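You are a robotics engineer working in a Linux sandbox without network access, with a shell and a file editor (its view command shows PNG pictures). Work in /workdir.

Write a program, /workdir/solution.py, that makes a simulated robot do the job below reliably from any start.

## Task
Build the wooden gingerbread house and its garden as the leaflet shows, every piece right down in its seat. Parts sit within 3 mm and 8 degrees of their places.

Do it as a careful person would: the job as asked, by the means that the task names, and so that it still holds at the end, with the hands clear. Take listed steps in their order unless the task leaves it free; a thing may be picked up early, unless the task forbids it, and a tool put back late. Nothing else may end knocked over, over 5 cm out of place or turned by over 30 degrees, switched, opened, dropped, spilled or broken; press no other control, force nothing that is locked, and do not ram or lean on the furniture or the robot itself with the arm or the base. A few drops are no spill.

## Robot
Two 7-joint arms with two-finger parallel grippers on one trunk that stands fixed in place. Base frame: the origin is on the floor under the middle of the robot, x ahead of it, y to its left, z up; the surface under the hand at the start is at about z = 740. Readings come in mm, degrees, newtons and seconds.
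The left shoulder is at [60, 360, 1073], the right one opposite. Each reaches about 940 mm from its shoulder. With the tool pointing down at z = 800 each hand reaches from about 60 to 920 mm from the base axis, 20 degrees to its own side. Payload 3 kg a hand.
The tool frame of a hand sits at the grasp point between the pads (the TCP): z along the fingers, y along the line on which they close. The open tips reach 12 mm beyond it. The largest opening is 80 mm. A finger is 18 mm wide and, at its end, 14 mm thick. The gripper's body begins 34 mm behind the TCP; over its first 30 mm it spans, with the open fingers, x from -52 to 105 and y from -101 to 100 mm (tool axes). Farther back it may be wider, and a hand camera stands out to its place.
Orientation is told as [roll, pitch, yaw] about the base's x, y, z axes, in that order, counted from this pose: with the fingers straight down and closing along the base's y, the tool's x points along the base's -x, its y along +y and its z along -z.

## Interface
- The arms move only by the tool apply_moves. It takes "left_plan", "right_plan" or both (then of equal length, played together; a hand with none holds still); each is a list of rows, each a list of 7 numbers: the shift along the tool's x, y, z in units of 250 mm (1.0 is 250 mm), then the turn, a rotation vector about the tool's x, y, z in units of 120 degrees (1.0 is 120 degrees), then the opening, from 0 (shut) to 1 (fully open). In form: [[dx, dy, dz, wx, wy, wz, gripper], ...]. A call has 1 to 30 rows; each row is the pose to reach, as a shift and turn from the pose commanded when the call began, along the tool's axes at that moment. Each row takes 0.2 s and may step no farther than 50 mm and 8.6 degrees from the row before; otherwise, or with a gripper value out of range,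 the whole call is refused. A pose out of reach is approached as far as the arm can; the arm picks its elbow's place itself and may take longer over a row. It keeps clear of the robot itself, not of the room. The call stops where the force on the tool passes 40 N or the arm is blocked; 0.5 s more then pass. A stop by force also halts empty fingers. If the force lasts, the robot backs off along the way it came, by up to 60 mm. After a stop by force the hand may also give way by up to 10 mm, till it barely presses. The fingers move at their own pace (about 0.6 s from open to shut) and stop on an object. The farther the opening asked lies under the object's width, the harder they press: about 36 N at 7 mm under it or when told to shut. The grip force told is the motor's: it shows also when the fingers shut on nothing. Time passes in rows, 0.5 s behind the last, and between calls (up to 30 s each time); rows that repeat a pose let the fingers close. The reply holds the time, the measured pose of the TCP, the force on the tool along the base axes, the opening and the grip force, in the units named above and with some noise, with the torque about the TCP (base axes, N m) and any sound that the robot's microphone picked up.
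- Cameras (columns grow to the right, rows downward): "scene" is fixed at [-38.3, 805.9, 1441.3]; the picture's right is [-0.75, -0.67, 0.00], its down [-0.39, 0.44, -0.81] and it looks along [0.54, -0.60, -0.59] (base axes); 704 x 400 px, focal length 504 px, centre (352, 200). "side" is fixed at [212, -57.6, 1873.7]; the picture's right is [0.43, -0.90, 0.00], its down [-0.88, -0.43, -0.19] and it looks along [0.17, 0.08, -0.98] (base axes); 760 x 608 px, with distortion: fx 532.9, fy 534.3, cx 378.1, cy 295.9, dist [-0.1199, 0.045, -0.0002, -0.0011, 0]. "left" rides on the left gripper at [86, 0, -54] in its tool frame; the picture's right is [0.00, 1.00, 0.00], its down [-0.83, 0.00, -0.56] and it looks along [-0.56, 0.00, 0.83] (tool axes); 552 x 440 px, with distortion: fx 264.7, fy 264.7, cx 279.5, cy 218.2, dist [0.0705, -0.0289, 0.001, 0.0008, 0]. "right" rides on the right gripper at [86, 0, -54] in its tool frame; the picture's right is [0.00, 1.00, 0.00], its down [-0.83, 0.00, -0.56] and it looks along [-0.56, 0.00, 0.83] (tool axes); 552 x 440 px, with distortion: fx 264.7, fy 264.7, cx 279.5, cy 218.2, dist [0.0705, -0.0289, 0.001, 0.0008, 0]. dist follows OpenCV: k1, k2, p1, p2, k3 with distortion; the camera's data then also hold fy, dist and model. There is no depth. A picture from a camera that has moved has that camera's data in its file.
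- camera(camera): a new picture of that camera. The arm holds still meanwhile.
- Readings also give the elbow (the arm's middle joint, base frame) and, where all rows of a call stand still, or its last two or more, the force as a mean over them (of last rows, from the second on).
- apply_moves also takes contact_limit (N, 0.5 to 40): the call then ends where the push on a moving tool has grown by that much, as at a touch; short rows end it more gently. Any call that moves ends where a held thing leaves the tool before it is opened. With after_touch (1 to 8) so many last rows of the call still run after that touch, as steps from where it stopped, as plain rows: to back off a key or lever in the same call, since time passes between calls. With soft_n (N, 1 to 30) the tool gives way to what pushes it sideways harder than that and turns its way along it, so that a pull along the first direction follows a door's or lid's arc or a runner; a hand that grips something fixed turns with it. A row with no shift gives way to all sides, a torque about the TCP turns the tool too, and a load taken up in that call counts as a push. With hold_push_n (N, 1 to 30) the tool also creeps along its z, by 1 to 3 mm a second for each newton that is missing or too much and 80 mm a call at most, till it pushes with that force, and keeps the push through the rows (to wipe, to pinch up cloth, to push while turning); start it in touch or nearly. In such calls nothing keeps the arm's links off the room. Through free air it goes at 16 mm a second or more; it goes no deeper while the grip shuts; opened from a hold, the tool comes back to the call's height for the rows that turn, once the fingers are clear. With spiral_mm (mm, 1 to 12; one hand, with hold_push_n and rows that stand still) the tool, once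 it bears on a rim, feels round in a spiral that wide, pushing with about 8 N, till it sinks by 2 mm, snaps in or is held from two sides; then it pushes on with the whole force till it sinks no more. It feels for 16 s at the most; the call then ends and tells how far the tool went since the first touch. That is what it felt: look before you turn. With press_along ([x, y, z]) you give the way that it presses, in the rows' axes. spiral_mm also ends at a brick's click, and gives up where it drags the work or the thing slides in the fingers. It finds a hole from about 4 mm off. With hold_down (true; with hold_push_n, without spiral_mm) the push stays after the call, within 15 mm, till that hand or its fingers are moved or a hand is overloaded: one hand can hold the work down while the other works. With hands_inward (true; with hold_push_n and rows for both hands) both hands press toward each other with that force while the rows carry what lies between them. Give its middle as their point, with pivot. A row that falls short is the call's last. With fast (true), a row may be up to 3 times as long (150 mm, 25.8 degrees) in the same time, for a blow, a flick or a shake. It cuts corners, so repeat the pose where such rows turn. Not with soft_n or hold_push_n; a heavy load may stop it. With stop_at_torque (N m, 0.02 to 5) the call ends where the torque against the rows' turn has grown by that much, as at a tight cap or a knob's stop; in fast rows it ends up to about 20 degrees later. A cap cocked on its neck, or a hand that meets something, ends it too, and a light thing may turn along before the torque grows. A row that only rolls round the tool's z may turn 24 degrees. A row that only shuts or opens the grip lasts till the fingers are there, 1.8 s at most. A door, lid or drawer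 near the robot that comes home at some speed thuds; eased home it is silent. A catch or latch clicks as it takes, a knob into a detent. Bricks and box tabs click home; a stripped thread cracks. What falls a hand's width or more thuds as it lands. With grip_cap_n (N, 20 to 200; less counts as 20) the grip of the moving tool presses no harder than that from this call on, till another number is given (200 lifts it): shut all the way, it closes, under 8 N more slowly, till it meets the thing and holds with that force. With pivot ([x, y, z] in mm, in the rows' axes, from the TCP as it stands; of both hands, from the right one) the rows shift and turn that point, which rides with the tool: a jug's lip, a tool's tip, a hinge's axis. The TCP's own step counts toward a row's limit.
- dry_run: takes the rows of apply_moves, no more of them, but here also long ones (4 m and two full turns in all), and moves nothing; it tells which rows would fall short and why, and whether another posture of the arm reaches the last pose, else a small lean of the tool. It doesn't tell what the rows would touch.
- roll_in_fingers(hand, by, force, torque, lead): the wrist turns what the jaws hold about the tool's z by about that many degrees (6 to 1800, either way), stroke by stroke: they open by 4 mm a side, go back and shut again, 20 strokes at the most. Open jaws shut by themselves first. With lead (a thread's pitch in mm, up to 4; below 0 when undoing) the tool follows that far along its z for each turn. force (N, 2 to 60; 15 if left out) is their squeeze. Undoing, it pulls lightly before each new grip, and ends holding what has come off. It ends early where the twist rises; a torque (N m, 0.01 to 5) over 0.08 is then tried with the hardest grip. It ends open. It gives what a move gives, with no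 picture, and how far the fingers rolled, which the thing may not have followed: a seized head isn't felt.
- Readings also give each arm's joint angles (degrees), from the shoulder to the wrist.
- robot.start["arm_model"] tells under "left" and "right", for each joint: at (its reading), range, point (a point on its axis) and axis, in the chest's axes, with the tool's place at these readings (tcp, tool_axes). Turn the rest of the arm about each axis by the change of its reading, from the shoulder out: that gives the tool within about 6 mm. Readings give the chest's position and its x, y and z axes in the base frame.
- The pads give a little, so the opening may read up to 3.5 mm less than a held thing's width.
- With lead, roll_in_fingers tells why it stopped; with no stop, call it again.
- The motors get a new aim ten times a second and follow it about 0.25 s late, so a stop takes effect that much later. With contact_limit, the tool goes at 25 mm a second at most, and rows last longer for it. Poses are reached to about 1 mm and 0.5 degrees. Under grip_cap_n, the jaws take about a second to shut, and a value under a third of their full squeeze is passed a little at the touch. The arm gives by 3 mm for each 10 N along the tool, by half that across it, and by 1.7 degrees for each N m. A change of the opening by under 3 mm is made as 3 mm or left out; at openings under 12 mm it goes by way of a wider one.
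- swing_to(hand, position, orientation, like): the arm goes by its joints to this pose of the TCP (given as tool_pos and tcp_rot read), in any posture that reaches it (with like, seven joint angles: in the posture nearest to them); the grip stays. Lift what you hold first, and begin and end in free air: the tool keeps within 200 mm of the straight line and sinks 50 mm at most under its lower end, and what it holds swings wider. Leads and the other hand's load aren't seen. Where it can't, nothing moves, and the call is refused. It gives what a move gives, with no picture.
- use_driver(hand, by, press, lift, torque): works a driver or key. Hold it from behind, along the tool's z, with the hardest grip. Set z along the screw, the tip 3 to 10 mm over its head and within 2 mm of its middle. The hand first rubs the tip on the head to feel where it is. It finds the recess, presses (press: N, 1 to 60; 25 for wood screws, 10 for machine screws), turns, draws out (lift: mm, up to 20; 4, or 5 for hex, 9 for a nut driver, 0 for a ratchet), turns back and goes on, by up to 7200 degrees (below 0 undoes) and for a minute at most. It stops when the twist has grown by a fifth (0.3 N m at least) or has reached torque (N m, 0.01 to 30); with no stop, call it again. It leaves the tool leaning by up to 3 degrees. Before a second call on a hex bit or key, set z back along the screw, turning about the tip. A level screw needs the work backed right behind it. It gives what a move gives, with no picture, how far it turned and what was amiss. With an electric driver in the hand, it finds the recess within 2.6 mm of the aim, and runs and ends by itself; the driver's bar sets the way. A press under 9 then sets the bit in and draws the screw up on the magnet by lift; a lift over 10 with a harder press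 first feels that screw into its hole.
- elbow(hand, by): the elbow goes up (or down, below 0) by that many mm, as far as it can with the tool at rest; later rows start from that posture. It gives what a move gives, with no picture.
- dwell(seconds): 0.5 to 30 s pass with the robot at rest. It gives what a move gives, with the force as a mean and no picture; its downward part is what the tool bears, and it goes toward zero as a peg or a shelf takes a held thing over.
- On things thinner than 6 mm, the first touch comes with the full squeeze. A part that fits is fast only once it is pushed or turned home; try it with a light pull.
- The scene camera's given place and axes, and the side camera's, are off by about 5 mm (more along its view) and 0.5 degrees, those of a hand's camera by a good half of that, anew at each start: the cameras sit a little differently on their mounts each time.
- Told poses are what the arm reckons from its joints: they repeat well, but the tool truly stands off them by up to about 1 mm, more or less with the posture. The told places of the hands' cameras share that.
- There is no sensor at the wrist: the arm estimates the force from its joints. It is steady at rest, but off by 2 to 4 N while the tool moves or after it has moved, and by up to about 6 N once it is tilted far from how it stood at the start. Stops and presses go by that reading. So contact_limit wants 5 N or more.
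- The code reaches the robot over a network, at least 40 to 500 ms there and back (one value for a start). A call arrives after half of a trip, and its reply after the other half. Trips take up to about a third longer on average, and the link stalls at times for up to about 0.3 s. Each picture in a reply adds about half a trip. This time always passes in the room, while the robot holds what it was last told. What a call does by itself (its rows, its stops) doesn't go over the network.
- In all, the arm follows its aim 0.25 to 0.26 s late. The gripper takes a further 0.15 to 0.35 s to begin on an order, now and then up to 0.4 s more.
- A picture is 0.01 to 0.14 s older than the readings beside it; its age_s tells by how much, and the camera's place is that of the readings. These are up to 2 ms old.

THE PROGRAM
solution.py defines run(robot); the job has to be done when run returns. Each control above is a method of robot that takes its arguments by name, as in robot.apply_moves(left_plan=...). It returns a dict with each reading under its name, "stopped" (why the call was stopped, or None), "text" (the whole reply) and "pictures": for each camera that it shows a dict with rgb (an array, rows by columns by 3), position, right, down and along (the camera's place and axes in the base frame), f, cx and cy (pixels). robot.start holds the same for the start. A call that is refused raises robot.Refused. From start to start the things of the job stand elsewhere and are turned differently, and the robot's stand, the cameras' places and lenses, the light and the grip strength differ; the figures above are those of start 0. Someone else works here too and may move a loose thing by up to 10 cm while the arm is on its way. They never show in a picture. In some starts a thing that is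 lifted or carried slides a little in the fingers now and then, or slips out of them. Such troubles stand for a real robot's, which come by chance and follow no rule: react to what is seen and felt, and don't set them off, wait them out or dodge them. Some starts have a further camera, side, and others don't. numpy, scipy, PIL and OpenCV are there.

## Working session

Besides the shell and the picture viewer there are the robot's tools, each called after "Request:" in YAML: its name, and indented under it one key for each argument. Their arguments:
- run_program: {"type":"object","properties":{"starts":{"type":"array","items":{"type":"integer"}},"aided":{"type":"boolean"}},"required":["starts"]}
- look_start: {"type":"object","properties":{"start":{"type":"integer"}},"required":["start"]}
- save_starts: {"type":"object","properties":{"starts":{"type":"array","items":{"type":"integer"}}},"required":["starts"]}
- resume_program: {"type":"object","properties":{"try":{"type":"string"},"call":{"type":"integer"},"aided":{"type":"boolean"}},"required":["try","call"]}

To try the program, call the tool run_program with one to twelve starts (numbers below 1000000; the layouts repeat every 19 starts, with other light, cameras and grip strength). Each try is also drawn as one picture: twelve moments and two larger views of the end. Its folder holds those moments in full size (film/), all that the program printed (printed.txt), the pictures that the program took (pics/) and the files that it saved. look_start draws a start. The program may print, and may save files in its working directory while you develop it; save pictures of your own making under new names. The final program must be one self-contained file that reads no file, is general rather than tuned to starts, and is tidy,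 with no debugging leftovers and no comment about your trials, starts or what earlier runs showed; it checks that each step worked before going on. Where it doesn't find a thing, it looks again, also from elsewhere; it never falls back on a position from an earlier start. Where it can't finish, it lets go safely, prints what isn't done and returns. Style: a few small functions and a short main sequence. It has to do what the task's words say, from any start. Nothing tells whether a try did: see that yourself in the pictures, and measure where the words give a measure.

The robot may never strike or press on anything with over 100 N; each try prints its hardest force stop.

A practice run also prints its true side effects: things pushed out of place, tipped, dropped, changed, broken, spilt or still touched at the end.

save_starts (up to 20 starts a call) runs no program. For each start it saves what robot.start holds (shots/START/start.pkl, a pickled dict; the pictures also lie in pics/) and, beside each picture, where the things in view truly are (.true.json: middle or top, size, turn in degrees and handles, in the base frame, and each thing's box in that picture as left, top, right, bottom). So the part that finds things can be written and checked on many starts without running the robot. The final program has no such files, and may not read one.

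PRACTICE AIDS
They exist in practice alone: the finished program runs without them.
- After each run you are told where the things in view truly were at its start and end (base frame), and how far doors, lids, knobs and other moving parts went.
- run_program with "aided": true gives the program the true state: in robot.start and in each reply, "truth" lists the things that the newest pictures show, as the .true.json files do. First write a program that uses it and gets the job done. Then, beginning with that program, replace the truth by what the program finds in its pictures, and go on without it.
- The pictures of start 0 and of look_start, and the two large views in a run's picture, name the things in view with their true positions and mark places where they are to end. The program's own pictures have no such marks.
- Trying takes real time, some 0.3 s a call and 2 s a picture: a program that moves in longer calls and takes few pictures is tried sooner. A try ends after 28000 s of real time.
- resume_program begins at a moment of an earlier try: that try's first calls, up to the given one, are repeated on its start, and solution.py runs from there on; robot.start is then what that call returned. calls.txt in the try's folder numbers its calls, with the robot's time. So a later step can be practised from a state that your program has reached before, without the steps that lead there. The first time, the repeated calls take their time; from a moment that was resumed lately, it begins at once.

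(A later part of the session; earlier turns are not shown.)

```bash
cd /workdir/dev; cat p3_vision.py p4_arm.py
```

```text
# ---------------------------------------------------------------- pictures

def chroma(rgb):
    logs = np.log(rgb.astype(np.float32) + 12)
    return logs[..., ::2] - logs[..., 1:2]


class View:
    """A picture of a hand's camera, with the pose and the opening of that hand."""

    def __init__(self, picture, hand):
        self.hand, self.width = hand, hand.width
        self.image = cv2.GaussianBlur(picture['rgb'].astype(np.float32), (0, 0), 0.7)
        self.size = np.array(self.image.shape[1::-1])
        self.focal = np.array([picture['f'], picture['fy']], np.float32)
        self.centre = np.array([picture['cx'], picture['cy']], np.float32) - 0.5
        self.distortion = np.array(picture['dist'], np.float32)
        axes = Rotation.from_matrix(np.c_[picture['right'], picture['down'], picture['along']]).as_matrix()
        self.tool = hand.offset @ pose(picture['position'], axes) @ inverse(MOUNT)

    @property
    def camera(self):
        return self.tool @ self.hand.mount

    def colours(self):
        """For each pixel and colour, 100 for a match down to -100 for none."""
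        tints = chroma(self.image) - self.hand.tint.astype(np.float32)
        offs = [np.linalg.norm(tints - row[:2], axis=2) / row[2] for row in CHROMAS.astype(np.float32)]
        return np.dstack([(200 / (1 + off ** 4) - 100).astype(np.int8) for off in [*offs, self.image.max(2) / 80]])

    def grain(self):
        """For each pixel, a complex number with twice the angle of its gradient, and a size of 1 at a clear edge."""
        slopes = cv2.Sobel(self.image, -1, 1, 0, scale=1 / 8) + 1j * cv2.Sobel(self.image, -1, 0, 1, scale=1 / 8)
        grain = (slopes ** 2).sum(2) / ((np.abs(slopes) ** 2).sum(2) + 40)
        return cv2.GaussianBlur(grain.real, (0, 0), 1) + 1j * cv2.GaussianBlur(grain.imag, (0, 0), 1)

    def project(self, points):
        """Pixels of points in the camera's frame."""
        depth = np.maximum(points[..., 2], 1e-3)
        x, y = np.clip(points[..., 0] / depth, -1.6, 1.6), np.clip(points[..., 1] / depth, -1.6, 1.6)
        k1, k2, p1, p2, k3 = self.distortion
        r2 = x * x + y * y
        radial = 1 + r2 * (k1 + r2 * (k2 + r2 * k3))
        bent = np.stack([x * radial + 2 * p1 * x * y + p2 * (r2 + 2 * x * x),
                         y * radial + 2 * p2 * x * y + p1 * (r2 + 2 * y * y)], -1)
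        return (bent * self.focal + self.centre).astype(np.float32)

    def rays(self, pixels):
        """The directions in the base frame that the pixels look along, each 1 mm deep."""
        flat = cv2.undistortPoints(((pixels - self.centre) / self.focal)[:, None], np.eye(3), self.distortion)[:, 0]
        return np.c_[flat, np.ones(len(flat))] @ self.camera[:3, :3].T

    def meet(self, pixels, height):
        """The points at this height that the pixels show."""
        rays, eye = self.rays(pixels), self.camera[:3, 3]
        return eye + rays * ((height - eye[2]) / np.minimum(rays[:, 2], -1e-3))[:, None]

    def framed(self, pixels, border=4):
        return ((pixels > border) & (pixels < self.size - 1 - border)).all(-1)

    def entries(self, points, others, fingers=True):
        """For each of the other things and the hand's parts, how far along the way to each point it is met."""
        hand = [(FINGER, self.tool @ frame) for frame in finger_frames(self.width)] + [(PALM_FACE, self.tool)]
        shares = [np.ones(len(points))]
        for solids, frame, margin in [(*o, -0.15) for o in others] + [(*o, 0.7) for o in hand * fingers]:
            shares.append(solids.entry((inverse(frame) @ self.camera)[:3, 3], apply(inverse(frame), points), margin))
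        return np.array(shares)

    def shows(self, points, others=(), fingers=True):
        """Tells which points lie in the picture, clear of the hand and of other things."""
        seen = self.framed(self.project(apply(inverse(self.camera), points)))
        seen[seen] = self.entries(points[seen], others, fingers).min(0) >= 1
        return seen


class Evidence:
    """A view together with what the known things hide in it and what they account for."""

    def __init__(self, view, others=(), fingers=True):
        self.view = view
        grid = np.stack(np.meshgrid(*[np.arange(1.5, size + 2, 4) for size in view.size]), -1)
        shares = view.entries(view.camera[:3, 3] + 2000 * view.rays(grid.reshape(-1, 2)), others, fingers)
        self.depth = 2000 * shares.min(0).reshape(grid.shape[:2])
        nearest = shares.argmin(0).reshape(grid.shape[:2])
        self.colour = np.array([-1] + [shape.colour for shape, _ in others] + [-1] * 3)[nearest]
        self.printed = np.isin(nearest, [k for k, (shape, _) in enumerate(others, 1) if shape is SHAPES['leaflet']])
        known = np.kron(self.printed, np.ones((4, 4), np.uint8))[:view.size[1], :view.size[0]].copy()
        for shape, frame in others:
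            at, seen, _ = self.sample(apply(inverse(view.camera) @ frame, shape.edges[facing_edges(shape, frame, view)]))
            known[at[0][seen], at[1][seen]] = 1
        self.known_edges = cv2.dilate(known, np.ones((5, 5)))
        fresh = view.grain * (1 - np.float32(0.85) * self.known_edges)
        real, imaginary = (cv2.GaussianBlur(half, (0, 0), 4)[2::4, 2::4] for half in (fresh.real, fresh.imag))
        self.haze = (real + 1j * imaginary) / (np.hypot(real, imaginary) + 0.15)

    def sample(self, points):
        """The rows and columns of points in the camera's frame, whether they show, and whether a thing hides them."""
        pixels = self.view.project(points)
        column, row = np.moveaxis(np.clip(pixels + 0.5, 0, self.view.size - 1).astype(int), -1, 0)
        depth = self.depth[row // 4, column // 4]
        framed, clear = self.view.framed(pixels), points[..., 2] < depth + 6
        return (row, column), framed & clear, framed & ~clear & (depth > 110)

    def colour_match(self, at, colours):
        match = self.view.colours[(*at, colours)] / np.float32(100)
        coarse = at[0] // 4, at[1] // 4
        return np.where((self.colour[coarse] == colours) | self.printed[coarse], np.minimum(match, 0.3), match)

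    def grain(self, at, rough):
        if rough:
            return self.haze[at[0] // 4, at[1] // 4]
        return self.view.grain[at] * (1 - np.float32(0.7) * self.known_edges[at])

    def edge_spots(self, colour, count):
        """Pixels at random on unexplained edges of this colour, and for each another one along the edge."""
        tinted = cv2.dilate(np.uint8(self.view.colours[..., colour] > 0), np.ones((3, 3))) > 0
        rows, columns = np.nonzero(tinted & (np.abs(self.view.grain) > 0.35) & (self.known_edges == 0))
        spots = np.c_[columns, rows][self.depth[rows // 4, columns // 4] > 110]
        spots = np.r_[spots, [self.view.size // 2]]
        _, cells, crowds = np.unique(spots // 48 @ (1, 99), return_inverse=True, return_counts=True)
        spots = RANDOM.choice(spots, count, p=crowds[cells] ** -0.5 / (crowds ** 0.5).sum())
        along = 1j * np.sqrt(self.view.grain[spots[:, 1], spots[:, 0]]) * RANDOM.choice([-3, 3], count)
        return spots, spots + np.c_[along.real, along.imag]


# ---------------------------------------------------------------- fitting shapes to edges

def facing_edges(shape, frame, view):
    """Numbers of the shape's edge points that are turned toward the camera or lie on the outline."""
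    rays = unit(shape.edges - (inverse(frame) @ view.camera)[:3, 3])
    left, right = dot(shape.left, rays), dot(shape.right, rays)
    sharp = (dot(shape.left, shape.right) < 0.85) | (shape.signs != 0)
    facing = np.minimum(left, right) < np.where(shape.signs != 0, -0.25, 0)
    return np.flatnonzero(np.where(sharp, facing & (np.abs(dot(shape.tangents, rays)) < 0.97), left * right < 0))


def visible_edges(shape, frame, view, others=()):
    index = facing_edges(shape, frame, view)
    return index[view.shows(apply(frame, shape.edges[index]), [(shape, frame), *others], shape is not PADS)]


def match_edges(shape, frame, view, index, reach):
    """Looks across each edge point for the picture's edge, up to reach pixels away.

    Gives the points and their cross directions in the shape's frame, the mm to a pixel,
    the offsets found in pixels and a weight for each.
    """
    to_camera = inverse(view.camera) @ frame
    points, sums = shape.edges[index], shape.left[index] + shape.right[index]
    rays = unit(points - inverse(to_camera)[:3, 3])
    smooth = (dot(shape.left, shape.right)[index] >= 0.85) & (shape.signs[index] == 0)
    across = unit(np.where(smooth[:, None], sums - rays * dot(sums, rays)[:, None], np.cross(rays, shape.tangents[index])))
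    seen = apply(to_camera, points)
    pixels = view.project(seen)
    stride = view.project(seen + 0.2 * across @ to_camera[:3, :3].T) - pixels
    scale = 0.2 / (np.linalg.norm(stride, axis=1) + 1e-9)
    offsets = np.arange(-reach - 1, reach + 1.1, 0.5, dtype=np.float32)
    maps = pixels[:, None] + unit(stride)[:, None] * offsets[:, None]
    profile = cv2.remap(view.image, maps.astype(np.float32), None, cv2.INTER_CUBIC, borderMode=cv2.BORDER_REPLICATE)
    change = profile[:, 2:] - profile[:, :-2]
    slope = np.linalg.norm(change, axis=2)
    before, peak, after = slope[:, :-2], slope[:, 1:-1], slope[:, 2:]
    allowed = (peak >= before) & (peak > after) & (shape.signs[index, None] * change[:, 1:-1].sum(2) <= 0)
    strength = peak ** 2 / (peak ** 2 + 8.0 ** 2) * allowed
    best = np.argmax(strength * peak ** 0.25 * np.exp(-(offsets[2:-2] / reach) ** 2), axis=1)
    at = np.arange(len(best)), best
    fraction = (after[at] - before[at]) / (2 * (2 * peak[at] - before[at] - after[at]) + 1e-6)
    return points, across, scale, offsets[2:-2][best] + 0.5 * np.clip(fraction, -1, 1), strength[at]


def edge_equations(shape, frame, view, index, reach):
    """Weighted linear equations for the twist, in the shape's frame, that lays its edges on the picture's."""
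    points, across, scale, offsets, strength = match_edges(shape, frame, view, index, reach)
    noise = 0.3 + 0.25 * reach
    weight = np.sqrt(strength / (1 + (offsets / (0.35 * reach)) ** 2) ** 2 * np.minimum(1, shape.steps[index] / scale / 3)) / noise
    rows = np.c_[across, np.radians(np.cross(points, across))] / scale[:, None]
    return rows * weight[:, None], offsets * weight, strength * (np.abs(offsets) < 1.2)


def adjoint(frame):
    """Turns a twist told in this frame into the same twist told in the outer one."""
    rotation = frame[:3, :3]
    return np.block([[rotation, np.radians(np.cross(frame[:3, 3], rotation.T).T)], [np.zeros((3, 3)), rotation]])


def fit(shape, guess, views, spread, axes=None, others=(), reaches=(6, 6, 4, 3, 2, 1.5, 1.5, 1.5), start=None):
    """Fits a shape's pose to the edges in the views.

    The pose may differ from the guess by about spread: three shifts and three turns, told in the frame
    axes. Gives the pose and the share of the shape's edges that were found.
    """
    axes = pose(apply(guess, shape.middle)) if axes is None else axes
    six = np.zeros(6) if start is None else twist(inverse(axes) @ start @ inverse(guess) @ axes)
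    for turn_number, reach in enumerate(reaches):
        frame = axes @ untwist(six) @ inverse(axes) @ guess
        if turn_number % 3 == 0:
            indices = [visible_edges(shape, frame, view, others) for view in views]
        parts = [edge_equations(shape, frame, view, index, reach) for view, index in zip(views, indices) if len(index) > 3]
        if not parts:
            return guess, 0.0
        rows, values, found = map(np.concatenate, zip(*parts))
        rows = rows @ adjoint(inverse(frame) @ axes @ shift(*six[:3]))
        prior = 1 / np.square(spread)
        six = six + np.linalg.solve(rows.T @ rows + np.diag(prior), rows.T @ values - prior * six)
    return axes @ untwist(six) @ inverse(axes) @ guess, found.sum() / (len(found) + 8)


# ---------------------------------------------------------------- searching for shapes

def jittered(frames, pivot, spread, count):
    """Copies of the poses, each shifted and turned at random about that point of it."""
    frames = np.repeat(frames, count, axis=0)
    six = RANDOM.normal(size=(len(frames), 6)) * spread * (np.arange(len(frames)) % count > 0)[:, None]
    pivots = frames[:, :3, :3] @ pivot + frames[:, :3, 3]
    frames[:, :3, :3] = Rotation.from_rotvec(six[:, 3:], degrees=True).as_matrix() @ frames[:, :3, :3]
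    frames[:, :3, 3] = pivots + six[:, :3] - frames[:, :3, :3] @ pivot
    return frames


def likeness(shape, frames, evidence, detail=90, rough=False):
    """How well the shape's colours and edges match the evidence, at each of many poses: 2.5 at best."""
    if len(frames) * detail > 60000:
        return np.concatenate([likeness(shape, half, evidence, detail, rough) for half in np.array_split(frames, 2)])
    faces = np.linspace(0, len(shape.points) - 1, detail).astype(int)
    edges = np.linspace(0, len(shape.edges) - 1, 2 * detail).astype(int)
    sharp = (dot(shape.left, shape.right)[edges] < 0.85) | (shape.signs[edges] != 0)
    sums = np.zeros((4, len(frames)))
    for shown in evidence:
        view = shown.view
        local = (inverse(view.camera) @ frames).astype(np.float32)
        near = view.framed(view.project(local[:, :3, :3] @ shape.middle + local[:, :3, 3]), -shape.radius / 2)
        rotations, origins = local[near, :3, :3].transpose(0, 2, 1), local[near, None, :3, 3]

        def turned(vectors):
            return vectors.astype(np.float32) @ rotations

        points = turned(shape.points[faces]) + origins
        at, seen, hidden = shown.sample(points)
        weight = np.maximum(-dot(points, turned(shape.normals[faces])) / np.abs(points[..., 2] + 1e-3), 0)
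        sums[:2, near] += dot(weight, seen * shown.colour_match(at, shape.colours[faces])), dot(weight, seen + 0.6 * hidden)
        points, tangents = turned(shape.edges[edges]) + origins, turned(shape.tangents[edges])
        at, seen, hidden = shown.sample(points)
        left, right = dot(points, turned(shape.left[edges])) < 0, dot(points, turned(shape.right[edges])) < 0
        weight = np.where(left != right, 1, 0.5 * (sharp & left))
        along = tangents[..., :2] * points[..., 2:] - points[..., :2] * tangents[..., 2:]
        doubled = (along[..., 0] - 1j * along[..., 1]) ** 2
        match = -(shown.grain(at, rough) * doubled).real / (np.abs(doubled) + 1e-6)
        sums[2:, near] += dot(weight, seen * match), dot(weight, seen + 0.6 * hidden)
    return sums[0] / (sums[1] + detail / 16) + 1.5 * sums[2] / (sums[3] + detail / 9)


def climb(shape, frames, evidence, spread, keep=40, rounds=6):
    """Improves the likeliest of many poses by ever smaller random steps; gives them best first."""
    frames = frames[np.argsort(-likeness(shape, frames, evidence, 14, spread[0] > 3))[:40 * keep]]
    frames = frames[np.argsort(-likeness(shape, frames, evidence, 45, spread[0] > 3))]
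    cells = np.c_[(frames[:, :3, :3] @ shape.middle + frames[:, :3, 3]) / (4 * spread[0]), 3 * frames[:, 2, 2]]
    frames = frames[np.sort(np.unique(np.c_[cells.round(), np.arange(len(frames)) % 2], axis=0, return_index=True)[1])[:keep]]
    for scale in np.geomspace(1, 0.1, rounds):
        brood = jittered(frames, shape.middle, scale * np.asarray(spread), 16)
        scores = likeness(shape, brood, evidence, 60, scale * spread[0] > 2).reshape(-1, 16)
        order = np.argsort(-scores.max(1))[:max(8, int(keep * (0.2 + scale)))]
        frames = brood[16 * order + scores.argmax(1)[order]]
    return frames


def placed(rotations, points, where):
    """Poses with these rotations that bring the points to where they are seen."""
    frames = np.tile(pose(), (len(rotations), 1, 1))
    frames[:, :3, :3], frames[:, :3, 3] = rotations, where - dot(rotations, points[:, None])
    return frames


def resting_guesses(shape, rest, shown, count):
    """Poses at random in which the shape, resting as told, lays one of its level edges on an edge of its colour."""
    picks = RANDOM.choice(np.flatnonzero(np.abs(shape.tangents @ rest[2, :3]) < 0.2), count)
    points, tangents = apply(rest, shape.edges[picks]), shape.tangents[picks] @ rest[:3, :3].T
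    here, ahead = (shown.view.meet(pixels, points[:, 2]) for pixels in shown.edge_spots(shape.colour, count))
    yaws = np.arctan2(*(ahead - here).T[1::-1]) - np.arctan2(tangents[:, 1], tangents[:, 0])
    return placed(Rotation.from_rotvec(yaws[:, None] * Z).as_matrix(), points, here) @ rest


def tumbled_guesses(shape, shown, count):
    """Poses at random in which the shape, turned anyhow, lays one of its edges on an edge of its colour."""
    picks = RANDOM.choice(np.flatnonzero(shape.signs == 0), count)
    spots, ahead = shown.edge_spots(shape.colour, count)
    normals = unit(np.cross(shown.view.rays(spots), shown.view.rays(ahead)))
    rotations = Rotation.from_quat(RANDOM.normal(size=(count, 4)))
    tangents = rotations.apply(shape.tangents[picks])
    aligned = Rotation.from_rotvec(unit(np.cross(normals, tangents)) * np.arcsin(dot(normals, tangents))[:, None])
    rotations = (aligned * rotations).as_matrix()
    levels = TABLE_Z + np.where(RANDOM.random(count) < 0.2, RANDOM.uniform(0, 140, count), RANDOM.choice([0, DECK], count))
    heights = levels + dot(rotations[:, 2], shape.edges[picks]) - (rotations[:, 2] @ shape.corners.T).min(1)
    return placed(rotations, shape.edges[picks], shown.view.meet(spots, heights))


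def calibrate(hand, views, shape, guess):
    """Refines where the hand's camera sits, from the pads and from a deck seen from many sides; gives the deck's pose."""
    spread = np.r_[[5, 5, 5, 0.5, 0.5, 0.5], [9, 9, 1, 0.03, 0.03, 3], [0.3, 0.3, 0.3, 0.03, 0.03, 0.03] * len(views)]
    errors, mount = np.zeros(len(spread)), hand.mount
    for reach in (8, 6, 4, 3, 2, 1.5, 1.5, 1.5):
        matrix, vector, sixes = np.diag(spread ** -2.0), -errors / spread ** 2, errors.reshape(-1, 6)
        for k, view in enumerate(map(copy.copy, views), 2):
            view.tool = view.tool @ untwist(sixes[k])
            for target, frame in ((shape, guess @ untwist(sixes[1])), (PADS, view.tool)):
                index = visible_edges(target, frame, view)
                if len(index) > 10:
                    rows, values, _ = edge_equations(target, frame, view, index, reach)
                    full = np.zeros((len(rows), len(sixes), 6))
                    full[:, 0] = -rows @ adjoint(inverse(frame) @ view.tool)
                    if target is shape:
                        full[:, 1], full[:, k] = rows, full[:, 0]
                    full, weight = full.reshape(len(rows), -1), 1 if target is shape else 2 / len(views)
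                    matrix, vector = matrix + weight * full.T @ full, vector + weight * full.T @ values
        errors = errors + np.linalg.solve(matrix, vector)
        hand.mount = untwist(errors[:6]) @ mount
    return guess @ untwist(errors[6:12])


def find_pads(hand, views):
    """Finds roughly where the hand's camera sits, from the pads of the open fingers; also the table's tint."""
    tints = np.concatenate([chroma(view.image[:280:4, ::4]).reshape(-1, 2) for view in views])
    blueness = tints[:, 1] - tints[:, 0]
    hand.tint = np.median(tints[blueness > np.percentile(blueness, 92) - 0.12], axis=0)
    view = copy.copy(views[0])
    view.image = np.mean([other.image for other in views], axis=0)
    guesses = jittered(view.tool[None], np.zeros(3), [5, 5, 5, 0, 0, 0], 3000)
    frames = climb(PADS, guesses, [Evidence(view, fingers=False)], [1.5, 1.5, 1.5, 0, 0, 0], 20)
    hand.mount = inverse(frames[0]) @ view.camera


def table_bounds(views):
    """The least and the greatest x and y at which the views show the table's top."""
    points = []
    for view in views:
        plain = np.linalg.norm(chroma(view.image[::4, ::4]) - view.hand.tint, axis=2) < 0.07
        pixels = 4 * np.argwhere(cv2.erode(plain.astype(np.uint8), np.ones((3, 3))))[:, ::-1]
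        points += [view.meet(pixels, TABLE_Z)[:, :2]] if len(pixels) else []
    return np.percentile(np.concatenate(points), [0.2, 99.8], axis=0)


# ---------------------------------------------------------------- the arms

class Chain:
    """The joints of an arm, for telling beforehand what it can reach."""

    def __init__(self, model, chest):
        self.at, self.limits = np.array(model['at']), np.array(model['range'])
        self.points, self.axes = apply(chest, np.array(model['point'])), unit(np.array(model['axis']) @ chest[:3, :3].T)
        self.tool = chest @ pose(model['tcp'], Rotation.from_matrix(np.transpose(model['tool_axes'])).as_matrix())
        self.limits[3, 0] = 30          # beyond this the elbow turns over

    def forward(self, joints):
        """The tool's poses at many sets of joint angles, and their Jacobians."""
        frames, lines = np.tile(pose(), (len(joints), 1, 1)), []
        for point, axis, angles in zip(self.points, self.axes, (joints - self.at).T):
            lines.append((frames[:, :3, :3] @ point + frames[:, :3, 3], frames[:, :3, :3] @ axis))
            step = np.tile(pose(), (len(joints), 1, 1))
            step[:, :3, :3] = Rotation.from_rotvec(angles[:, None] * axis, degrees=True).as_matrix()
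            step[:, :3, 3] = point - step[:, :3, :3] @ point
            frames = frames @ step
        frames = frames @ self.tool
        return frames, np.stack([np.c_[np.radians(np.cross(axis, frames[:, :3, 3] - point)), 4 * axis]
                                 for point, axis in lines], axis=2)

    def wrist(self, tool, joints):
        """Where the wrist is with the tool at this pose."""
        last = turn(self.axes[6] @ self.tool[:3, :3], self.at[6] - joints[6])
        return pose(apply(tool @ last @ inverse(self.tool), self.points[5]))

    def solve(self, targets):
        """Joint angles for many poses, and how many degrees each set keeps from the limits (below 0: out of reach)."""
        joints, margins = self._descend(targets, 0)
        tight = np.flatnonzero(margins < 10)
        if len(tight):
            others, room = self._descend(targets[tight], 55)
            better = room > margins[tight] + 3
            joints[tight[better]], margins[tight[better]] = others[better], room[better]
        return joints, margins

    def _descend(self, targets, swing):
        """Solves with the elbow up and swung out by about that angle."""
        bearing = np.degrees(np.arctan2(*(targets[:, :2, 3] - self.points[0, :2]).T[::-1]))
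        yaw = np.degrees(np.arctan2(-targets[:, 0, 1], targets[:, 1, 1]))
        easy = np.tile([0.7 * swing, 25 + 0.3 * swing, -swing, 100, 0.4 * swing, 55, 0], (len(targets), 1))
        easy[:, 0] += self.axes[0, 2] * bearing
        easy[:, 6] = (-self.axes[0, 2] * (yaw - bearing) + 225) % 360 - 225
        joints = easy.copy()
        for pull in np.r_[np.full(18, 0.2), np.zeros(8)]:
            frames, jacobians = self.forward(joints)
            turns = Rotation.from_matrix(targets[:, :3, :3] @ frames[:, :3, :3].transpose(0, 2, 1)).as_rotvec(degrees=True)
            errors = np.c_[targets[:, :3, 3] - frames[:, :3, 3], 4 * turns]
            roomy = np.clip(joints, self.limits[:, 0] + 25, self.limits[:, 1] - 25)
            drift = pull * ((easy - joints) * [0, 0, 0.6, 0, 0.2, 0, 0] + 3 * (roomy - joints))
            rest = errors - dot(jacobians, drift[:, None])
            gains = np.linalg.solve(jacobians @ jacobians.transpose(0, 2, 1) + 0.2 * np.eye(6), rest[..., None])
            joints = np.clip(joints + np.clip(drift + (gains * jacobians).sum(1), -12, 12), *self.limits.T)
        margins = np.minimum(joints - self.limits[:, 0], self.limits[:, 1] - joints).min(1)
        return joints, np.where(np.linalg.norm(errors, axis=1) < 1, margins, -1)


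def interpolated(poses, step):
    """Poses along these, at most step mm and 7.5 degrees apart, without the first."""
    result = []
    for start, end in zip(poses, poses[1:]):
        six = twist(inverse(start) @ end)
        count = int(max(np.linalg.norm(six[:3]) / step, np.linalg.norm(six[3:]) / 7.5)) + 1
        result += [start @ untwist(six * (k + 1) / count) for k in range(count)]
    return result


class Hand:
    """One arm with its gripper and its camera."""

    def __init__(self, robot, side):
        self.robot, self.side, self.sign = robot, side, 1 if side == 'left' else -1
        chest = pose(robot.start['chest position'], np.transpose(robot.start['chest axes']))
        self.chain = Chain(robot.start['arm_model'][side], chest)
        self.mount, self.tint, self.offset, self.bias = MOUNT, np.zeros(2), pose(), pose()
        self.opening, self.load, self.grip = OPEN, None, None
        self.read(robot.start)

    def read(self, reply, step=None):
        """Takes in the readings after a call that was to make this step; tells whether it ran to its end.

        Rows count from the commanded pose, about which the readings scatter; so that pose is tracked by a running mean.
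        """
        rotation = Rotation.from_euler('xyz', reply[self.side + '_tcp_rot'], degrees=True).as_matrix()
        self.reading = pose(reply[self.side + '_tool_pos'], rotation) @ DOWN
        self.width, self.joints = reply[self.side + '_width'], np.array(reply[self.side + '_joint angles'])
        miss = twist(inverse(self.reading) @ self.commanded @ step) if step is not None else np.full(6, 9)
        self.stopped = reply['stopped'] or ''
        ended = not self.stopped and np.abs(miss).max() < 4
        doubt = self.gain + 0.08 + (np.linalg.norm(twist(step) * (1, 1, 1, 4, 4, 4)) / 150) ** 2 if ended else 1e6
        self.gain, self.commanded = doubt / (doubt + 1), self.reading @ untwist(miss / (doubt + 1))
        if self.load and (self.width < 2 or 'left the tool' in self.stopped):
            raise Slip(f'the {self.load.kind} slipped out of the fingers')
        return ended

    @property
    def frame(self):
        return self.offset @ self.reading @ self.bias

    @property
    def aim(self):
        return self.offset @ self.commanded @ self.bias

    @property
    def bodies(self):
        return [(shape, self.frame @ frame) for shape, frame in hand_bodies(self.width)]

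    def look(self):
        view = View(self.robot.camera(camera=self.side)['pictures'][self.side], self)
        self.bias = inverse(self.offset @ self.reading) @ view.tool
        return view

    def plan(self, poses):
        rows = [np.zeros(6)]
        for target in poses:
            row = twist(inverse(self.aim) @ target)
            row[3:] = min(row[3:], row[3:] - 360 * unit(row[3:]), key=lambda turns: np.linalg.norm(turns - rows[-1][3:]))
            rows.append(row)
        return {self.side + '_plan': [[*map(float, row / (250, 250, 250, 120, 120, 120)), self.opening / OPEN] for row in rows[1:]]}

    def reaches(self, poses):
        try:
            return 'fall short' not in self.robot.dry_run(**self.plan(poses))['text']
        except self.robot.Refused:
            return False

    def move(self, *poses, step=40, **options):
        """Goes through the poses; tells whether nothing stopped it."""
        poses = interpolated([self.aim, *poses], step)
        return all(self.read(self.robot.apply_moves(**self.plan(rows), **options), inverse(self.aim) @ rows[-1])
                   for rows in [poses[k:k + 22] for k in range(0, len(poses), 22)])

    def slide(self, vector, step, limit):
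        """Shifts the hand, till the force on it grows by the limit; tells whether it went all the way."""
        return self.move(shift(*vector) @ self.aim, step=step, contact_limit=limit)

    def press(self, direction, **options):
        """Presses steadily in this direction for a second, or for as long as a spiral search takes."""
        self.read(self.robot.apply_moves(**self.plan([self.aim] * 5), hold_push_n=10,
                                         press_along=(direction @ self.frame[:3, :3]).tolist(), **options))

    def set_opening(self, opening):
        self.opening = min(opening, OPEN)
        self.move(self.aim, self.aim)

    def relax(self):
        """Brings the arm back to its easy posture, with the hand where it is."""
        easy = self.chain.solve(self.frame[None])[0][0]
        if np.abs(self.joints - easy).max() > 25:
            angles = Rotation.from_matrix((self.reading @ DOWN)[:3, :3]).as_euler('xyz', degrees=True)
            with contextlib.suppress(self.robot.Refused):
                self.read(self.robot.swing_to(hand=self.side, position=self.reading[:3, 3].tolist(),
                                              orientation=angles.tolist(), like=easy.tolist()))
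```

```bash
cd /workdir/dev; cat p5_plan.py
```

```text
# ---------------------------------------------------------------- things and grips

class Thing:
    """A deck, a part or a place for a part, with its pose relative to whatever carries it."""

    def __init__(self, kind, local, carrier=None, depth=0.0):
        self.kind, self.shape, self.local, self.carrier = kind, SHAPES[kind], local, carrier
        self.depth = depth          # of a place: how far a part sinks into it
        self.place = None           # of a part: the place that it is in
        self.urgent = False         # of a part: others have been taken down to get at it

    @property
    def frame(self):
        return self.carrier.frame @ self.local if self.carrier else self.local

    @property
    def middle(self):
        return apply(self.frame, self.shape.middle)

    def put(self, frame, carrier):
        self.carrier, self.local = carrier, inverse(carrier.frame) @ frame if carrier else frame

    @property
    def way_out(self):
        """The direction in which a part leaves this place, or the place that it is in."""
        return unit((self.place or self).frame[:3, 2] + Z) if (self.place or self).depth else Z


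def nearest_twin(kind, frame, reference):
    """Of the poses in which a part looks the same, the one that is turned least from the reference."""
    return max((frame @ twin for twin in SYMMETRIES[kind]), key=lambda twin: np.trace(twin[:3, :3].T @ reference[:3, :3]))


@dataclasses.dataclass(eq=False)
class Grip:
    frame: np.ndarray           # the tool's pose in the part's frame
    width: float
    cost: float = 0.0
    play: float = 0.25          # degrees by which the part may lean between the pads


SPARE = 8.0                     # by which the fingers open wider than a part
SHORT = 3.0                     # by which a part may be let fall into a spare hole
ROUGH = 20.0                    # the play of a grip in which the part's pose is not known


def upright_grips(width, z, tilts, xs=(0,), yaw=0, floor=-99, play=0.25, cost=0):
    """Grips from above on an upright part, leaning about the line on which the fingers close; the tips stay above the floor."""
    result = []
    for x, tilt in itertools.product(xs, tilts):
        tips = 12 * np.cos(np.radians(tilt)) + 9.3 * abs(np.sin(np.radians(tilt)))
        frame = turn(Z, yaw) @ shift(x, 0, max(z, floor + 1.5 + tips)) @ turn(Y, tilt) @ DOWN
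        result.append(Grip(frame, width, cost + (x / 20) ** 2, play))
    return result


LEANS = (-50, -40, -25, -10, 0, 10, 25, 40, 50)
TILTS = (-50, -40, -33, -28, -15, 0, 15, 30, 40, 45, 49, 55, 62)
UPRIGHT_GRIPS = {
    'post': upright_grips(20, 59, LEANS),
    'wall': upright_grips(6, 81, (-35, -25, -15, 0, 15, 25, 35), (-26, -13, 0, 13, 26)),
    'gable': upright_grips(6, 108, LEANS[1:-1]) + upright_grips(6, 104, LEANS[1:-1], (-24, 24)),
    'beam': upright_grips(14, 13, LEANS[1:-1], (-20, 0, 20), 90) + upright_grips(14, 13, LEANS, (-40, 40), 90),
    'roof': [grip for yaw in range(0, 180, 30) for grip in upright_grips(18, 0, range(-30, 31, 15), yaw=yaw, floor=6, play=2)],
    'chimney': upright_grips(24, 30, LEANS),
    'lollipop': upright_grips(10, 67, LEANS),
    'gumdrop': upright_grips(18, 0, (-43, -40, -37, -20, 0, 20, 40, 55), floor=0),
    'fence': upright_grips(56, 18, LEANS, yaw=90) + upright_grips(6, 22, LEANS)
    + upright_grips(56, 29, range(-35, 36, 7), yaw=90, cost=3)}


def pinches(axis, width, *points):
    """Lines on which the fingers can close on a part, each as (point, direction, width), with their twins."""
    lines = [(np.array(point, float), np.array(axis, float)) for point in points]
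    lines += [(point * (-1, -1, 1), axis * (-1, -1, 1)) for point, axis in lines if point[0] or point[1]]
    return [(point, axis, width) for point, axis in lines]


PINCHES = {
    'post': pinches(Y, 20, (0, 0, 59), (0, 0, 35), (0, 0, 12)),
    'wall': pinches(Y, 6, (0, 0, 77), (28, 0, 77), (30, 0, 43), (28, 0, 10), (0, 0, 10))
    + pinches(X, 79, (0, 0, 72), (0, 0, 43), (0, 0, 15)),
    'gable': pinches(Y, 6, (0, 0, 108), (24, 0, 104), (50, 0, 86), (76, 0, 79), (39, 0, 36), (38, 0, 10), (0, 0, 10))
    + pinches((0.3, 0, 0.954), 22, (64, 0, 79.6)),
    'beam': pinches(X, 14, (0, 0, 10), (0, 40, 10)) + pinches(Z, 26, (0, 0, 7), (0, 25, 7)),
    'roof': [pinch for yaw in range(0, 180, 30) for pinch in pinches(turn(Z, yaw)[:3, 0], 18, (0, 0, 17))]
    + pinches(X, 60, (0, 0, -3), (0, 25, -3)) + pinches(Z, 6, (0, 52, 3), (30, 52, 3), (-30, 52, 3))
    + pinches(Z, 12, (24, 25, 0), (24, -25, 0)),
    'chimney': pinches(Y, 24, (0, 0, 29)) + pinches(Y, 20, (0, 0, 12)) + pinches(Y, 7, (0, 0, -7)) + pinches(Z, 46, (0, 0, 12)),
    'lollipop': pinches(Y, 10, (0, 0, 65)) + pinches(X, 34, (0, 0, 63)) + pinches(X, 7, (0, 0, 25)) + pinches(Y, 7, (0, 0, 25)),
    'gumdrop': pinches(Y, 18, (0, 0, 7), (0, 0, 12)) + pinches(Y, 8, (0, 0, -10)) + pinches(Z, 32, (0, 0, 4)),
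    'fence': pinches(Y, 6, (0, 0, 14), (18, 0, 14)) + pinches(X, 56, (0, 0, 18), (0, 0, 8))}


@functools.cache
def fingers(opening):
    return Solids([apply(frame, hull.points) for frame in finger_frames(opening) for hull in FINGER.hulls])


def pinch_poses(line, toward):
    """The two poses of the tool that close on this line and point as nearly as they can toward that direction."""
    point, axis = line
    along = unit(toward - axis * (toward @ axis))
    return [pose(point, np.c_[np.cross(axis, along), axis, along]) @ half for half in HALF_TURNS]


def drawn_back(tool, width, room):
    """Draws the tool back, so that it grips nearer to a corner of the pads, till the tips are clear; also tells how far."""
    corner = np.array([-7.9 * np.clip(4 * tool[2, 0], -1, 1), 0, 10.4])
    for share in (0, 0.3, 0.5, 0.6, 0.7, 0.8, 0.9, 0.95, 1):
        if room.clearance(fingers(width + SPARE), tool @ shift(*-share * corner), 3) > (1.6 if share < 0.85 else 0.75):
            return tool @ shift(*-share * corner), share
    return None, 1


def fitted_grips(kind, frame, room):
    """Grips on a part that lies in this pose."""
    result = []
    twin = frame @ min(SYMMETRIES[kind], key=lambda twin: abs((frame @ twin)[2, 1]).round(2))
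    for point, axis, width in PINCHES[kind]:
        line = apply(twin, point), twin[:3, :3] @ axis
        for upright, tilt in itertools.product(pinch_poses(line, -Z) if abs(line[1][2]) < 0.8 else [], TILTS):
            tool, share = drawn_back(upright @ turn(Y, tilt), width, room)
            if tool is not None:
                result.append(Grip(inverse(frame) @ tool, width, 1 + share + 2 * (width > 70), 2))
    return result


def rough_grips(part, room, bearing):
    """Grips from all sides across a part, which turns somehow as the fingers close on it."""
    cloud, result = apply(part.frame, part.shape.cloud), []
    points = np.unique([part.shape.middle] + [point for point, _, _ in PINCHES[part.kind]], axis=0)
    for point, yaw, tilt in itertools.product(apply(part.frame, points), range(0, 360, 15), (-30, 0, 25, 45)):
        tool = pose(point, bearing[:3, :3]) @ turn(Z, yaw) @ turn(Y, tilt) @ DOWN
        local = apply(inverse(tool), cloud)
        span = local[(np.abs(local[:, 0]) < 13) & (local[:, 2] < 14), 1]
        width = int(np.ptp(span)) + 2
        tool, share = drawn_back(tool @ shift(y=(span.min() + span.max()) / 2), width, room) if width < 72 else (None, 1)
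        if tool is not None:
            lever = np.linalg.norm((point - part.middle)[:2])
            result.append(Grip(inverse(part.frame) @ tool, width, share + width / 12 + lever / 25, ROUGH))
    return result


@functools.cache
def usual_grips(kind):
    """The grips for a part that stands, and those for one that lies on the table."""
    lying = [shift(z=TABLE_Z) @ rest for rest in RESTS[kind] if abs(rest[2, 2]) < 0.5]
    return UPRIGHT_GRIPS[kind] + [grip for frame in lying for grip in fitted_grips(kind, frame, Room([(SHAPES[kind], frame)]))]


# ---------------------------------------------------------------- free ways

class Room:
    """What a hand has to keep clear of: the table, and shapes each with its pose."""

    def __init__(self, solids):
        self.cloud = np.concatenate([np.zeros((1, 3))] + [apply(frame, shape.cloud) for shape, frame in solids]).T.astype(np.float32)
        self.flats = [(shape, inverse(frame)) for shape, frame in solids if shape in map(SHAPES.get, FIXTURES)]

    def clearance(self, solids, frame, enough=16):
        corners = apply(frame, solids.corners)
        low, high = corners.min(0) - enough, corners.max(0) + enough
        near = self.cloud[:, ((self.cloud > low[:, None]) & (self.cloud < high[:, None])).all(0)].T
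        near = apply(inverse(frame), near)
        near = near[((near > solids.corners.min(0) - enough) & (near < solids.corners.max(0) + enough)).all(1)]
        return min(corners[:, 2].min() - TABLE_Z, solids.distances(near).min(initial=enough),
                   *[shape.distances(apply(to_shape, corners)).min() for shape, to_shape in self.flats])

    def crowding(self, tools, width, margin):
        """The cost of passing through these poses with open fingers; infinite where the palm lacks that margin."""
        palm, tips = 12, 3.5
        for tool in tools:
            palm = min(palm, self.clearance(PALM, tool, max(palm, 0)))
            tips = min(tips, self.clearance(fingers(width + SPARE), tool, tips))
            if palm < margin or tips < 0.7:
                return np.inf
        return ((12 - palm) / 4) ** 2 + ((3.5 - tips) / 1.8) ** 2


def slides_off(tool, way_out):
    """Tells whether open fingers can leave a part in this direction."""
    return abs(tool[:3, 1] @ way_out) < 0.1 and tool[:3, 2] @ way_out < -0.4


def backed(tool, distance, way_out):
    """The pose this far along the way by which an open hand comes to a part and leaves it."""
    back = 0 if slides_off(tool, way_out) else min(distance, 25)
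    return shift(*(distance - back) * way_out) @ tool @ shift(z=-back)


def strain(margins):
    return np.where(margins > 2, (np.maximum(20 - margins, 0) / 9) ** 2, np.inf)


def sweep(hand, joints, end, count):
    """Poses from these joint angles to the end, along which every joint turns the direct way."""
    poses = hand.chain.forward(np.linspace(joints, hand.chain.solve(end[None])[0][0], count))[0]
    poses[-1] = end
    return poses


def route(hand, room, end, load=None, start=None):
    """Poses that lead the hand to the end, with its load (a shape and its pose) over whatever stands on the way."""
    start, joints = (hand.frame, hand.joints) if start is None else (start, hand.chain.solve(start[None])[0][0])
    six, turns = twist(inverse(start) @ end), np.abs(hand.chain.solve(end[None])[0][0] - joints).max()
    across = sweep(hand, joints, end, int(max(np.linalg.norm(six[:3]) / 33, np.linalg.norm(six[3:]) / 6.5, turns / 9)) + 2)
    across[0] = start
    across[:, 2, 3] = np.linspace(start[2, 3], end[2, 3], len(across))
    movers = [(PALM, pose()), (fingers(round(max(hand.width, hand.opening))), pose())] + [load] * bool(load)
    heights = maximum_filter1d([frame[2, 3] + next(
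        (lift for lift in np.arange(0, 1170 - frame[2, 3], 12)
         if all(room.clearance(solids, shift(z=lift) @ frame @ local) >= 15 for solids, local in movers)), 0) for frame in across], 3)
    across[:, 2, 3] = np.minimum(np.maximum.accumulate(heights), np.maximum.accumulate(heights[::-1])[::-1])
    return [*across, end]


def viewpoint(point, distance, yaw, pitch):
    """The tool's pose at which its camera looks at the point."""
    tool = turn(Z, yaw) @ turn(Y, pitch) @ DOWN
    return shift(*(point - apply(tool @ MOUNT, distance * Z))) @ tool


# ---------------------------------------------------------------- planning how a part gets to its place

Way = collections.namedtuple('Way', 'cost twin out')    # the twin turns the part's frame for a grip; out is the way to leave
Leg = collections.namedtuple('Leg', 'cost hand grip start place end taker', defaults=[None])
HEIGHTS = (0, 10, 25, 45, 70, 100)


def ways_to_hold(site, place, holds, solids):
    """For each of these pairs of a hand and a grip, the best way to hold a part at this place, if there is one."""
    room, result = Room(solids), {}
    near = Room([*solids, (place.shape, place.frame)])
    loose = place in site.things and not place.place
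    frames = shift(z=SHORT * (place in site.stores)) @ place.frame @ np.array(SYMMETRIES[place.kind])

    @functools.cache
    def snags(out):
        return min(room.clearance(place.shape, shift(*height * np.array(out)) @ place.frame, 1) for height in HEIGHTS[2:]) < -1.5

    @functools.cache
    def best_way(grip, number):
        twin, tool, ways = SYMMETRIES[place.kind][number], frames[number] @ grip.frame, []
        for extra, out in ((0, place.way_out), (0.5, -tool[:3, 2]))[:1 + (loose and tool[2, 2] > -0.98)]:
            cost = near.crowding([backed(tool, height, out) for height in HEIGHTS], grip.width, site.margin)
            if cost < np.inf and not slides_off(tool, out):
                cost = max(cost, room.crowding([shift(*height * out) @ tool for height in HEIGHTS], grip.width, site.margin))
            cost += extra + 8 * (cost < np.inf and loose and snags(tuple(out.round(1))))
            ways.append(Way(cost + 4 * sum(np.abs(twist(inverse(tool) @ failed)).max() < 9 for failed in site.failures), twin, out))
        return min(ways, key=lambda way: way.cost)

    @functools.cache
    def above_ground(grip):
        tools = frames[:1 if grip.play == ROUGH else None] @ grip.frame
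        corners = np.r_[PALM.corners, fingers(grip.width + SPARE).corners] @ tools[:, :3, :3].transpose(0, 2, 1) + tools[:, None, :3, 3]
        heights = corners[..., 2] - site.level_at(corners.reshape(-1, 3)).reshape(len(tools), -1)
        free = (heights.min(1) > 0.7) & (tools[:, 2, 2] < 0.1) & (tools[:, 2, 3] - 207 * tools[:, 2, 2] > TABLE_Z + 110)
        return [(grip, number, tools[number]) for number in np.flatnonzero(free)]

    for hand in site.hands:
        cases = [case for holder, grip in holds if holder is hand for case in above_ground(grip)]
        if not cases:
            continue
        tools = np.array([tool for _, _, tool in cases])
        joints, margins = hand.chain.solve(shift(*40 * place.way_out) @ tools)
        costs = (np.degrees(np.arccos(np.minimum(-tools[:, 2, 2], 1))) / 30) ** 2 + strain(margins)
        for k in np.argsort(costs):
            grip, number, tool = cases[k]
            best = result[hand, grip].cost if (hand, grip) in result else np.inf
            if costs[k] < best and costs[k] + best_way(grip, number).cost < best:
                if room.clearance(WRIST, hand.chain.wrist(tool, joints[k])) > 0:
                    result[hand, grip] = best_way(grip, number)._replace(cost=costs[k] + best_way(grip, number).cost)
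    return result


def ways_to_pick(site, part, solids, rough=False):
    if part.carrier in site.hands:
        held = dataclasses.replace(part.carrier.grip, frame=inverse(part.local), cost=0)
        return {(part.carrier, held): Way(0, pose(), Z)} if rough or held.play < ROUGH else {}
    grips = UPRIGHT_GRIPS[part.kind] if part.frame[2, 2] > 0.5 else []
    if not part.place:
        room = Room([*solids, (part.shape, part.frame)])
        grips = rough_grips(part, room, site.decks['board'].frame) if rough else grips + fitted_grips(part.kind, part.frame, room)
    return ways_to_hold(site, part, list(itertools.product(site.hands, grips)), solids)


def spare_holes(site, kind):
    return [place for place in site.stores if place.kind == kind and site.is_empty(place)]


def steady_rests(kind):
    return [rest for rest in RESTS[kind] if rest[2, 2] > 0.9] if kind == 'roof' else \
        [rest for rest in RESTS[kind] if abs(rest[2, 2]) < 0.5 or rest[2, 2] > 0.9 and kind == 'beam']


def spare_spots(site, kind, rests, solids, count):
    """Poses just above free spots of the table, in which a part rests in one of these ways; the roomiest first."""
    room, spots = Room(solids), []
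    for x, y in RANDOM.uniform((site.bounds[0, 0] + 40, -450), (700, 450), (40 * count, 2)):
        frame = shift(x, y, TABLE_Z + 2) @ turn(Z, RANDOM.uniform(0, 360)) @ rests[RANDOM.integers(len(rests))]
        corners = apply(frame, SHAPES[kind].corners)[:, :2]
        if len(spots) < 3 * count and (corners > site.bounds[0] + 35).all() and (corners < site.bounds[1] - 35).all():
            if room.clearance(SHAPES[kind], shift(z=18) @ frame, 20) >= 19.9:
                spots.append((room.clearance(SHAPES[kind], shift(z=60) @ frame, 62), Thing(kind, frame)))
    return [spot for _, spot in sorted(spots, key=lambda pair: -pair[0])[:count]]


def hands_apart(giver, taker):
    """Tells whether two hands with these grips can come to a part and leave it without touching each other."""
    other = inverse(giver.frame) @ taker.frame
    if np.linalg.norm(other[:3, 3]) < 22 or other[2, 2] > 0.3:
        return False
    room = Room([(shape, shift(z=1500) @ frame) for shape, frame in hand_bodies(giver.width + SPARE)])
    return all(room.clearance(solids, shift(z=1500 + leave) @ other @ shift(z=-come)) > gap
               for come, leave in ((0, 0), (30, 0), (70, 0), (0, 30), (0, 70))
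               for solids, gap in ((PALM, 14), (fingers(taker.width + SPARE), 5)))


def meeting(room, giver, giver_grip, taker, taker_grip, shape):
    """A pose in the air at which both hands reach a part with these grips, and its cost."""
    count = 3000
    frames = placed(Rotation.random(count, RANDOM).as_matrix(), np.tile(shape.middle, (count, 1)),
                    RANDOM.uniform((380, -200, 900), (640, 200, 1080), (count, 3)))
    ends = [(hand, frames @ grip.frame) for hand, grip in ((giver, giver_grip), (taker, taker_grip))]
    costs = sum(4 * np.maximum(tools[:, 2, 2] + 0.5, 0) ** 2 + 4 * np.maximum(hand.sign * tools[:, 1, 2] + 0.4, 0) ** 2
                for hand, tools in ends) + (frames[:, 2, 3] - 900) / 100
    best = np.argsort(costs)[:120]
    costs = costs[best] + sum(strain(hand.chain.solve(tools[best] @ shift(z=-40))[1] - 5) for hand, tools in ends)
    for cost, k in sorted(zip(costs, best))[:30]:
        if cost < np.inf and all(room.clearance(solids, frame, 40) >= 40 for solids, frame in
                                 [(shape, frames[k])] + [(PALM, tools[k] @ shift(z=-back)) for _, tools in ends for back in (0, 80)]):
            if all(room.clearance(WRIST, hand.chain.wrist(tools[k], hand.chain.solve(tools[k][None])[0][0]), 30) >= 30
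                   for hand, tools in ends):
                return frames[k], cost
    return None, np.inf


def handovers(part, start, onward, solids, count=5):
    """Legs at whose end the other hand takes the part."""
    pairs = [(way.cost + grip.cost + cost + 10, hand, grip, way, taker, Grip(twin @ taken.frame, taken.width, 0, taken.play))
             for (hand, grip), way in start.items() for (taker, taken), cost in onward.items() if taker is not hand
             for twin in SYMMETRIES[part.kind][::len(SYMMETRIES[part.kind]) // 5 + 1]]
    pairs.sort(key=lambda pair: pair[0] + 3 * (pair[2].frame[:3, 2] @ pair[5].frame[:3, 2]))
    room, legs = Room(solids), []
    for cost, hand, grip, way, taker, taken in itertools.islice((p for p in pairs[:4000] if hands_apart(p[2], p[5])), 3 * count):
        frame, extra = meeting(room, hand, grip, taker, taken, part.shape) if len(legs) < count else (None, np.inf)
        if frame is not None:
            legs.append(Leg(cost + extra, hand, grip, way, Thing(part.kind, frame), Way(0, pose(), Z), (taker, taken)))
    return legs


def plan(site, part, goal):
    """The first leg of the easiest way to the goal: direct, or by way of a spare hole, a free spot or the other hand."""
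    solids, kind = site.solids(part), part.kind
    start, onward, legs = ways_to_pick(site, part, solids), {}, []

    def consider(place, grips):
        ways = ways_to_hold(site, place, {*start, *onward, *itertools.product(site.hands, grips)}, solids)
        beyond = 0 if place is goal else 6 + min((ways[hold].cost + onward[hold] for hold in ways if hold in onward), default=np.inf)
        for (hand, grip), way in ways.items() if beyond < np.inf else ():
            cost = way.cost + grip.cost + beyond
            onward[hand, grip] = min(cost, onward.get((hand, grip), np.inf))
            if (hand, grip) in start:
                legs.append(Leg(cost + start[hand, grip].cost, hand, grip, start[hand, grip], place, way))

    holes = [place for place in spare_holes(site, kind) if place is not goal]
    for places, grips, margin in (([goal], UPRIGHT_GRIPS[kind], 10), (holes, UPRIGHT_GRIPS[kind], 22), ([goal, *holes[:2]], usual_grips(kind), 22)):
        for place in places if start else ():
            consider(place, grips)
        if not onward:
            return None
        if leg := first_in_reach(site, part, legs, min(onward.values()) + margin):
            return leg
    for place in spare_spots(site, kind, steady_rests(kind), solids, 24):
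        if len({leg.place for leg in legs if not leg.place.depth}) < 4:
            consider(place, [])
    return first_in_reach(site, part, legs + handovers(part, start, onward, solids), np.inf)


def plan_away(site, part, holes=True):
    """A leg that just takes a part to a spare hole or a free spot; failing all else with a rough grip, and turned as it is."""
    solids, kind = site.solids(part), part.kind
    as_it_is = pose(rotation=part.frame[:3, :3]) @ shift(*-part.shape.middle)
    as_it_is = shift(z=-apply(as_it_is, part.shape.corners)[:, 2].min()) @ as_it_is
    for rough in (False, True)[:1 if part.place else 2]:
        start = ways_to_pick(site, part, solids, rough)
        start = dict(sorted(start.items(), key=lambda item: item[1].cost + item[0][1].cost)[:40])
        for rests in ([None] * holes + [steady_rests(kind)]) * (not rough) + [[as_it_is]] * (not part.place) if start else ():
            places = spare_spots(site, kind, rests, solids, 10) if rests else spare_holes(site, kind)
            legs = [Leg(start[hand, grip].cost + grip.cost + way.cost, hand, grip, start[hand, grip], place, way)
                    for place in places for (hand, grip), way in ways_to_hold(site, place, start, solids).items()]
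            if leg := first_in_reach(site, part, legs, np.inf):
                return leg
    return None


def first_in_reach(site, part, legs, limit):
    """The cheapest leg under the limit that the robot says it can follow; those that it cannot are taken off the list."""
    legs.sort(key=lambda leg: leg.cost)
    for leg in [leg for leg in legs[:25] if leg.cost < limit]:
        hand, poses, room = leg.hand, [], Room(site.solids(part))
        site.park(site.other(hand))
        for place, way, load in ((part, leg.start, None), (leg.place, leg.end, (part.shape, inverse(leg.grip.frame))))[part.carrier is hand:]:
            tool = place.frame @ way.twin @ leg.grip.frame
            above = shift(*(max(place.depth, 25) + 55) * way.out) @ tool
            across = route(hand, room, above, load, poses[-1] if poses else None)[:-1]
            poses += [across[k] for k in np.linspace(0, len(across) - 1, 10).astype(int)] + [tool, above]
        if hand.reaches(poses):
            return leg
        del legs[0]
    return None
```

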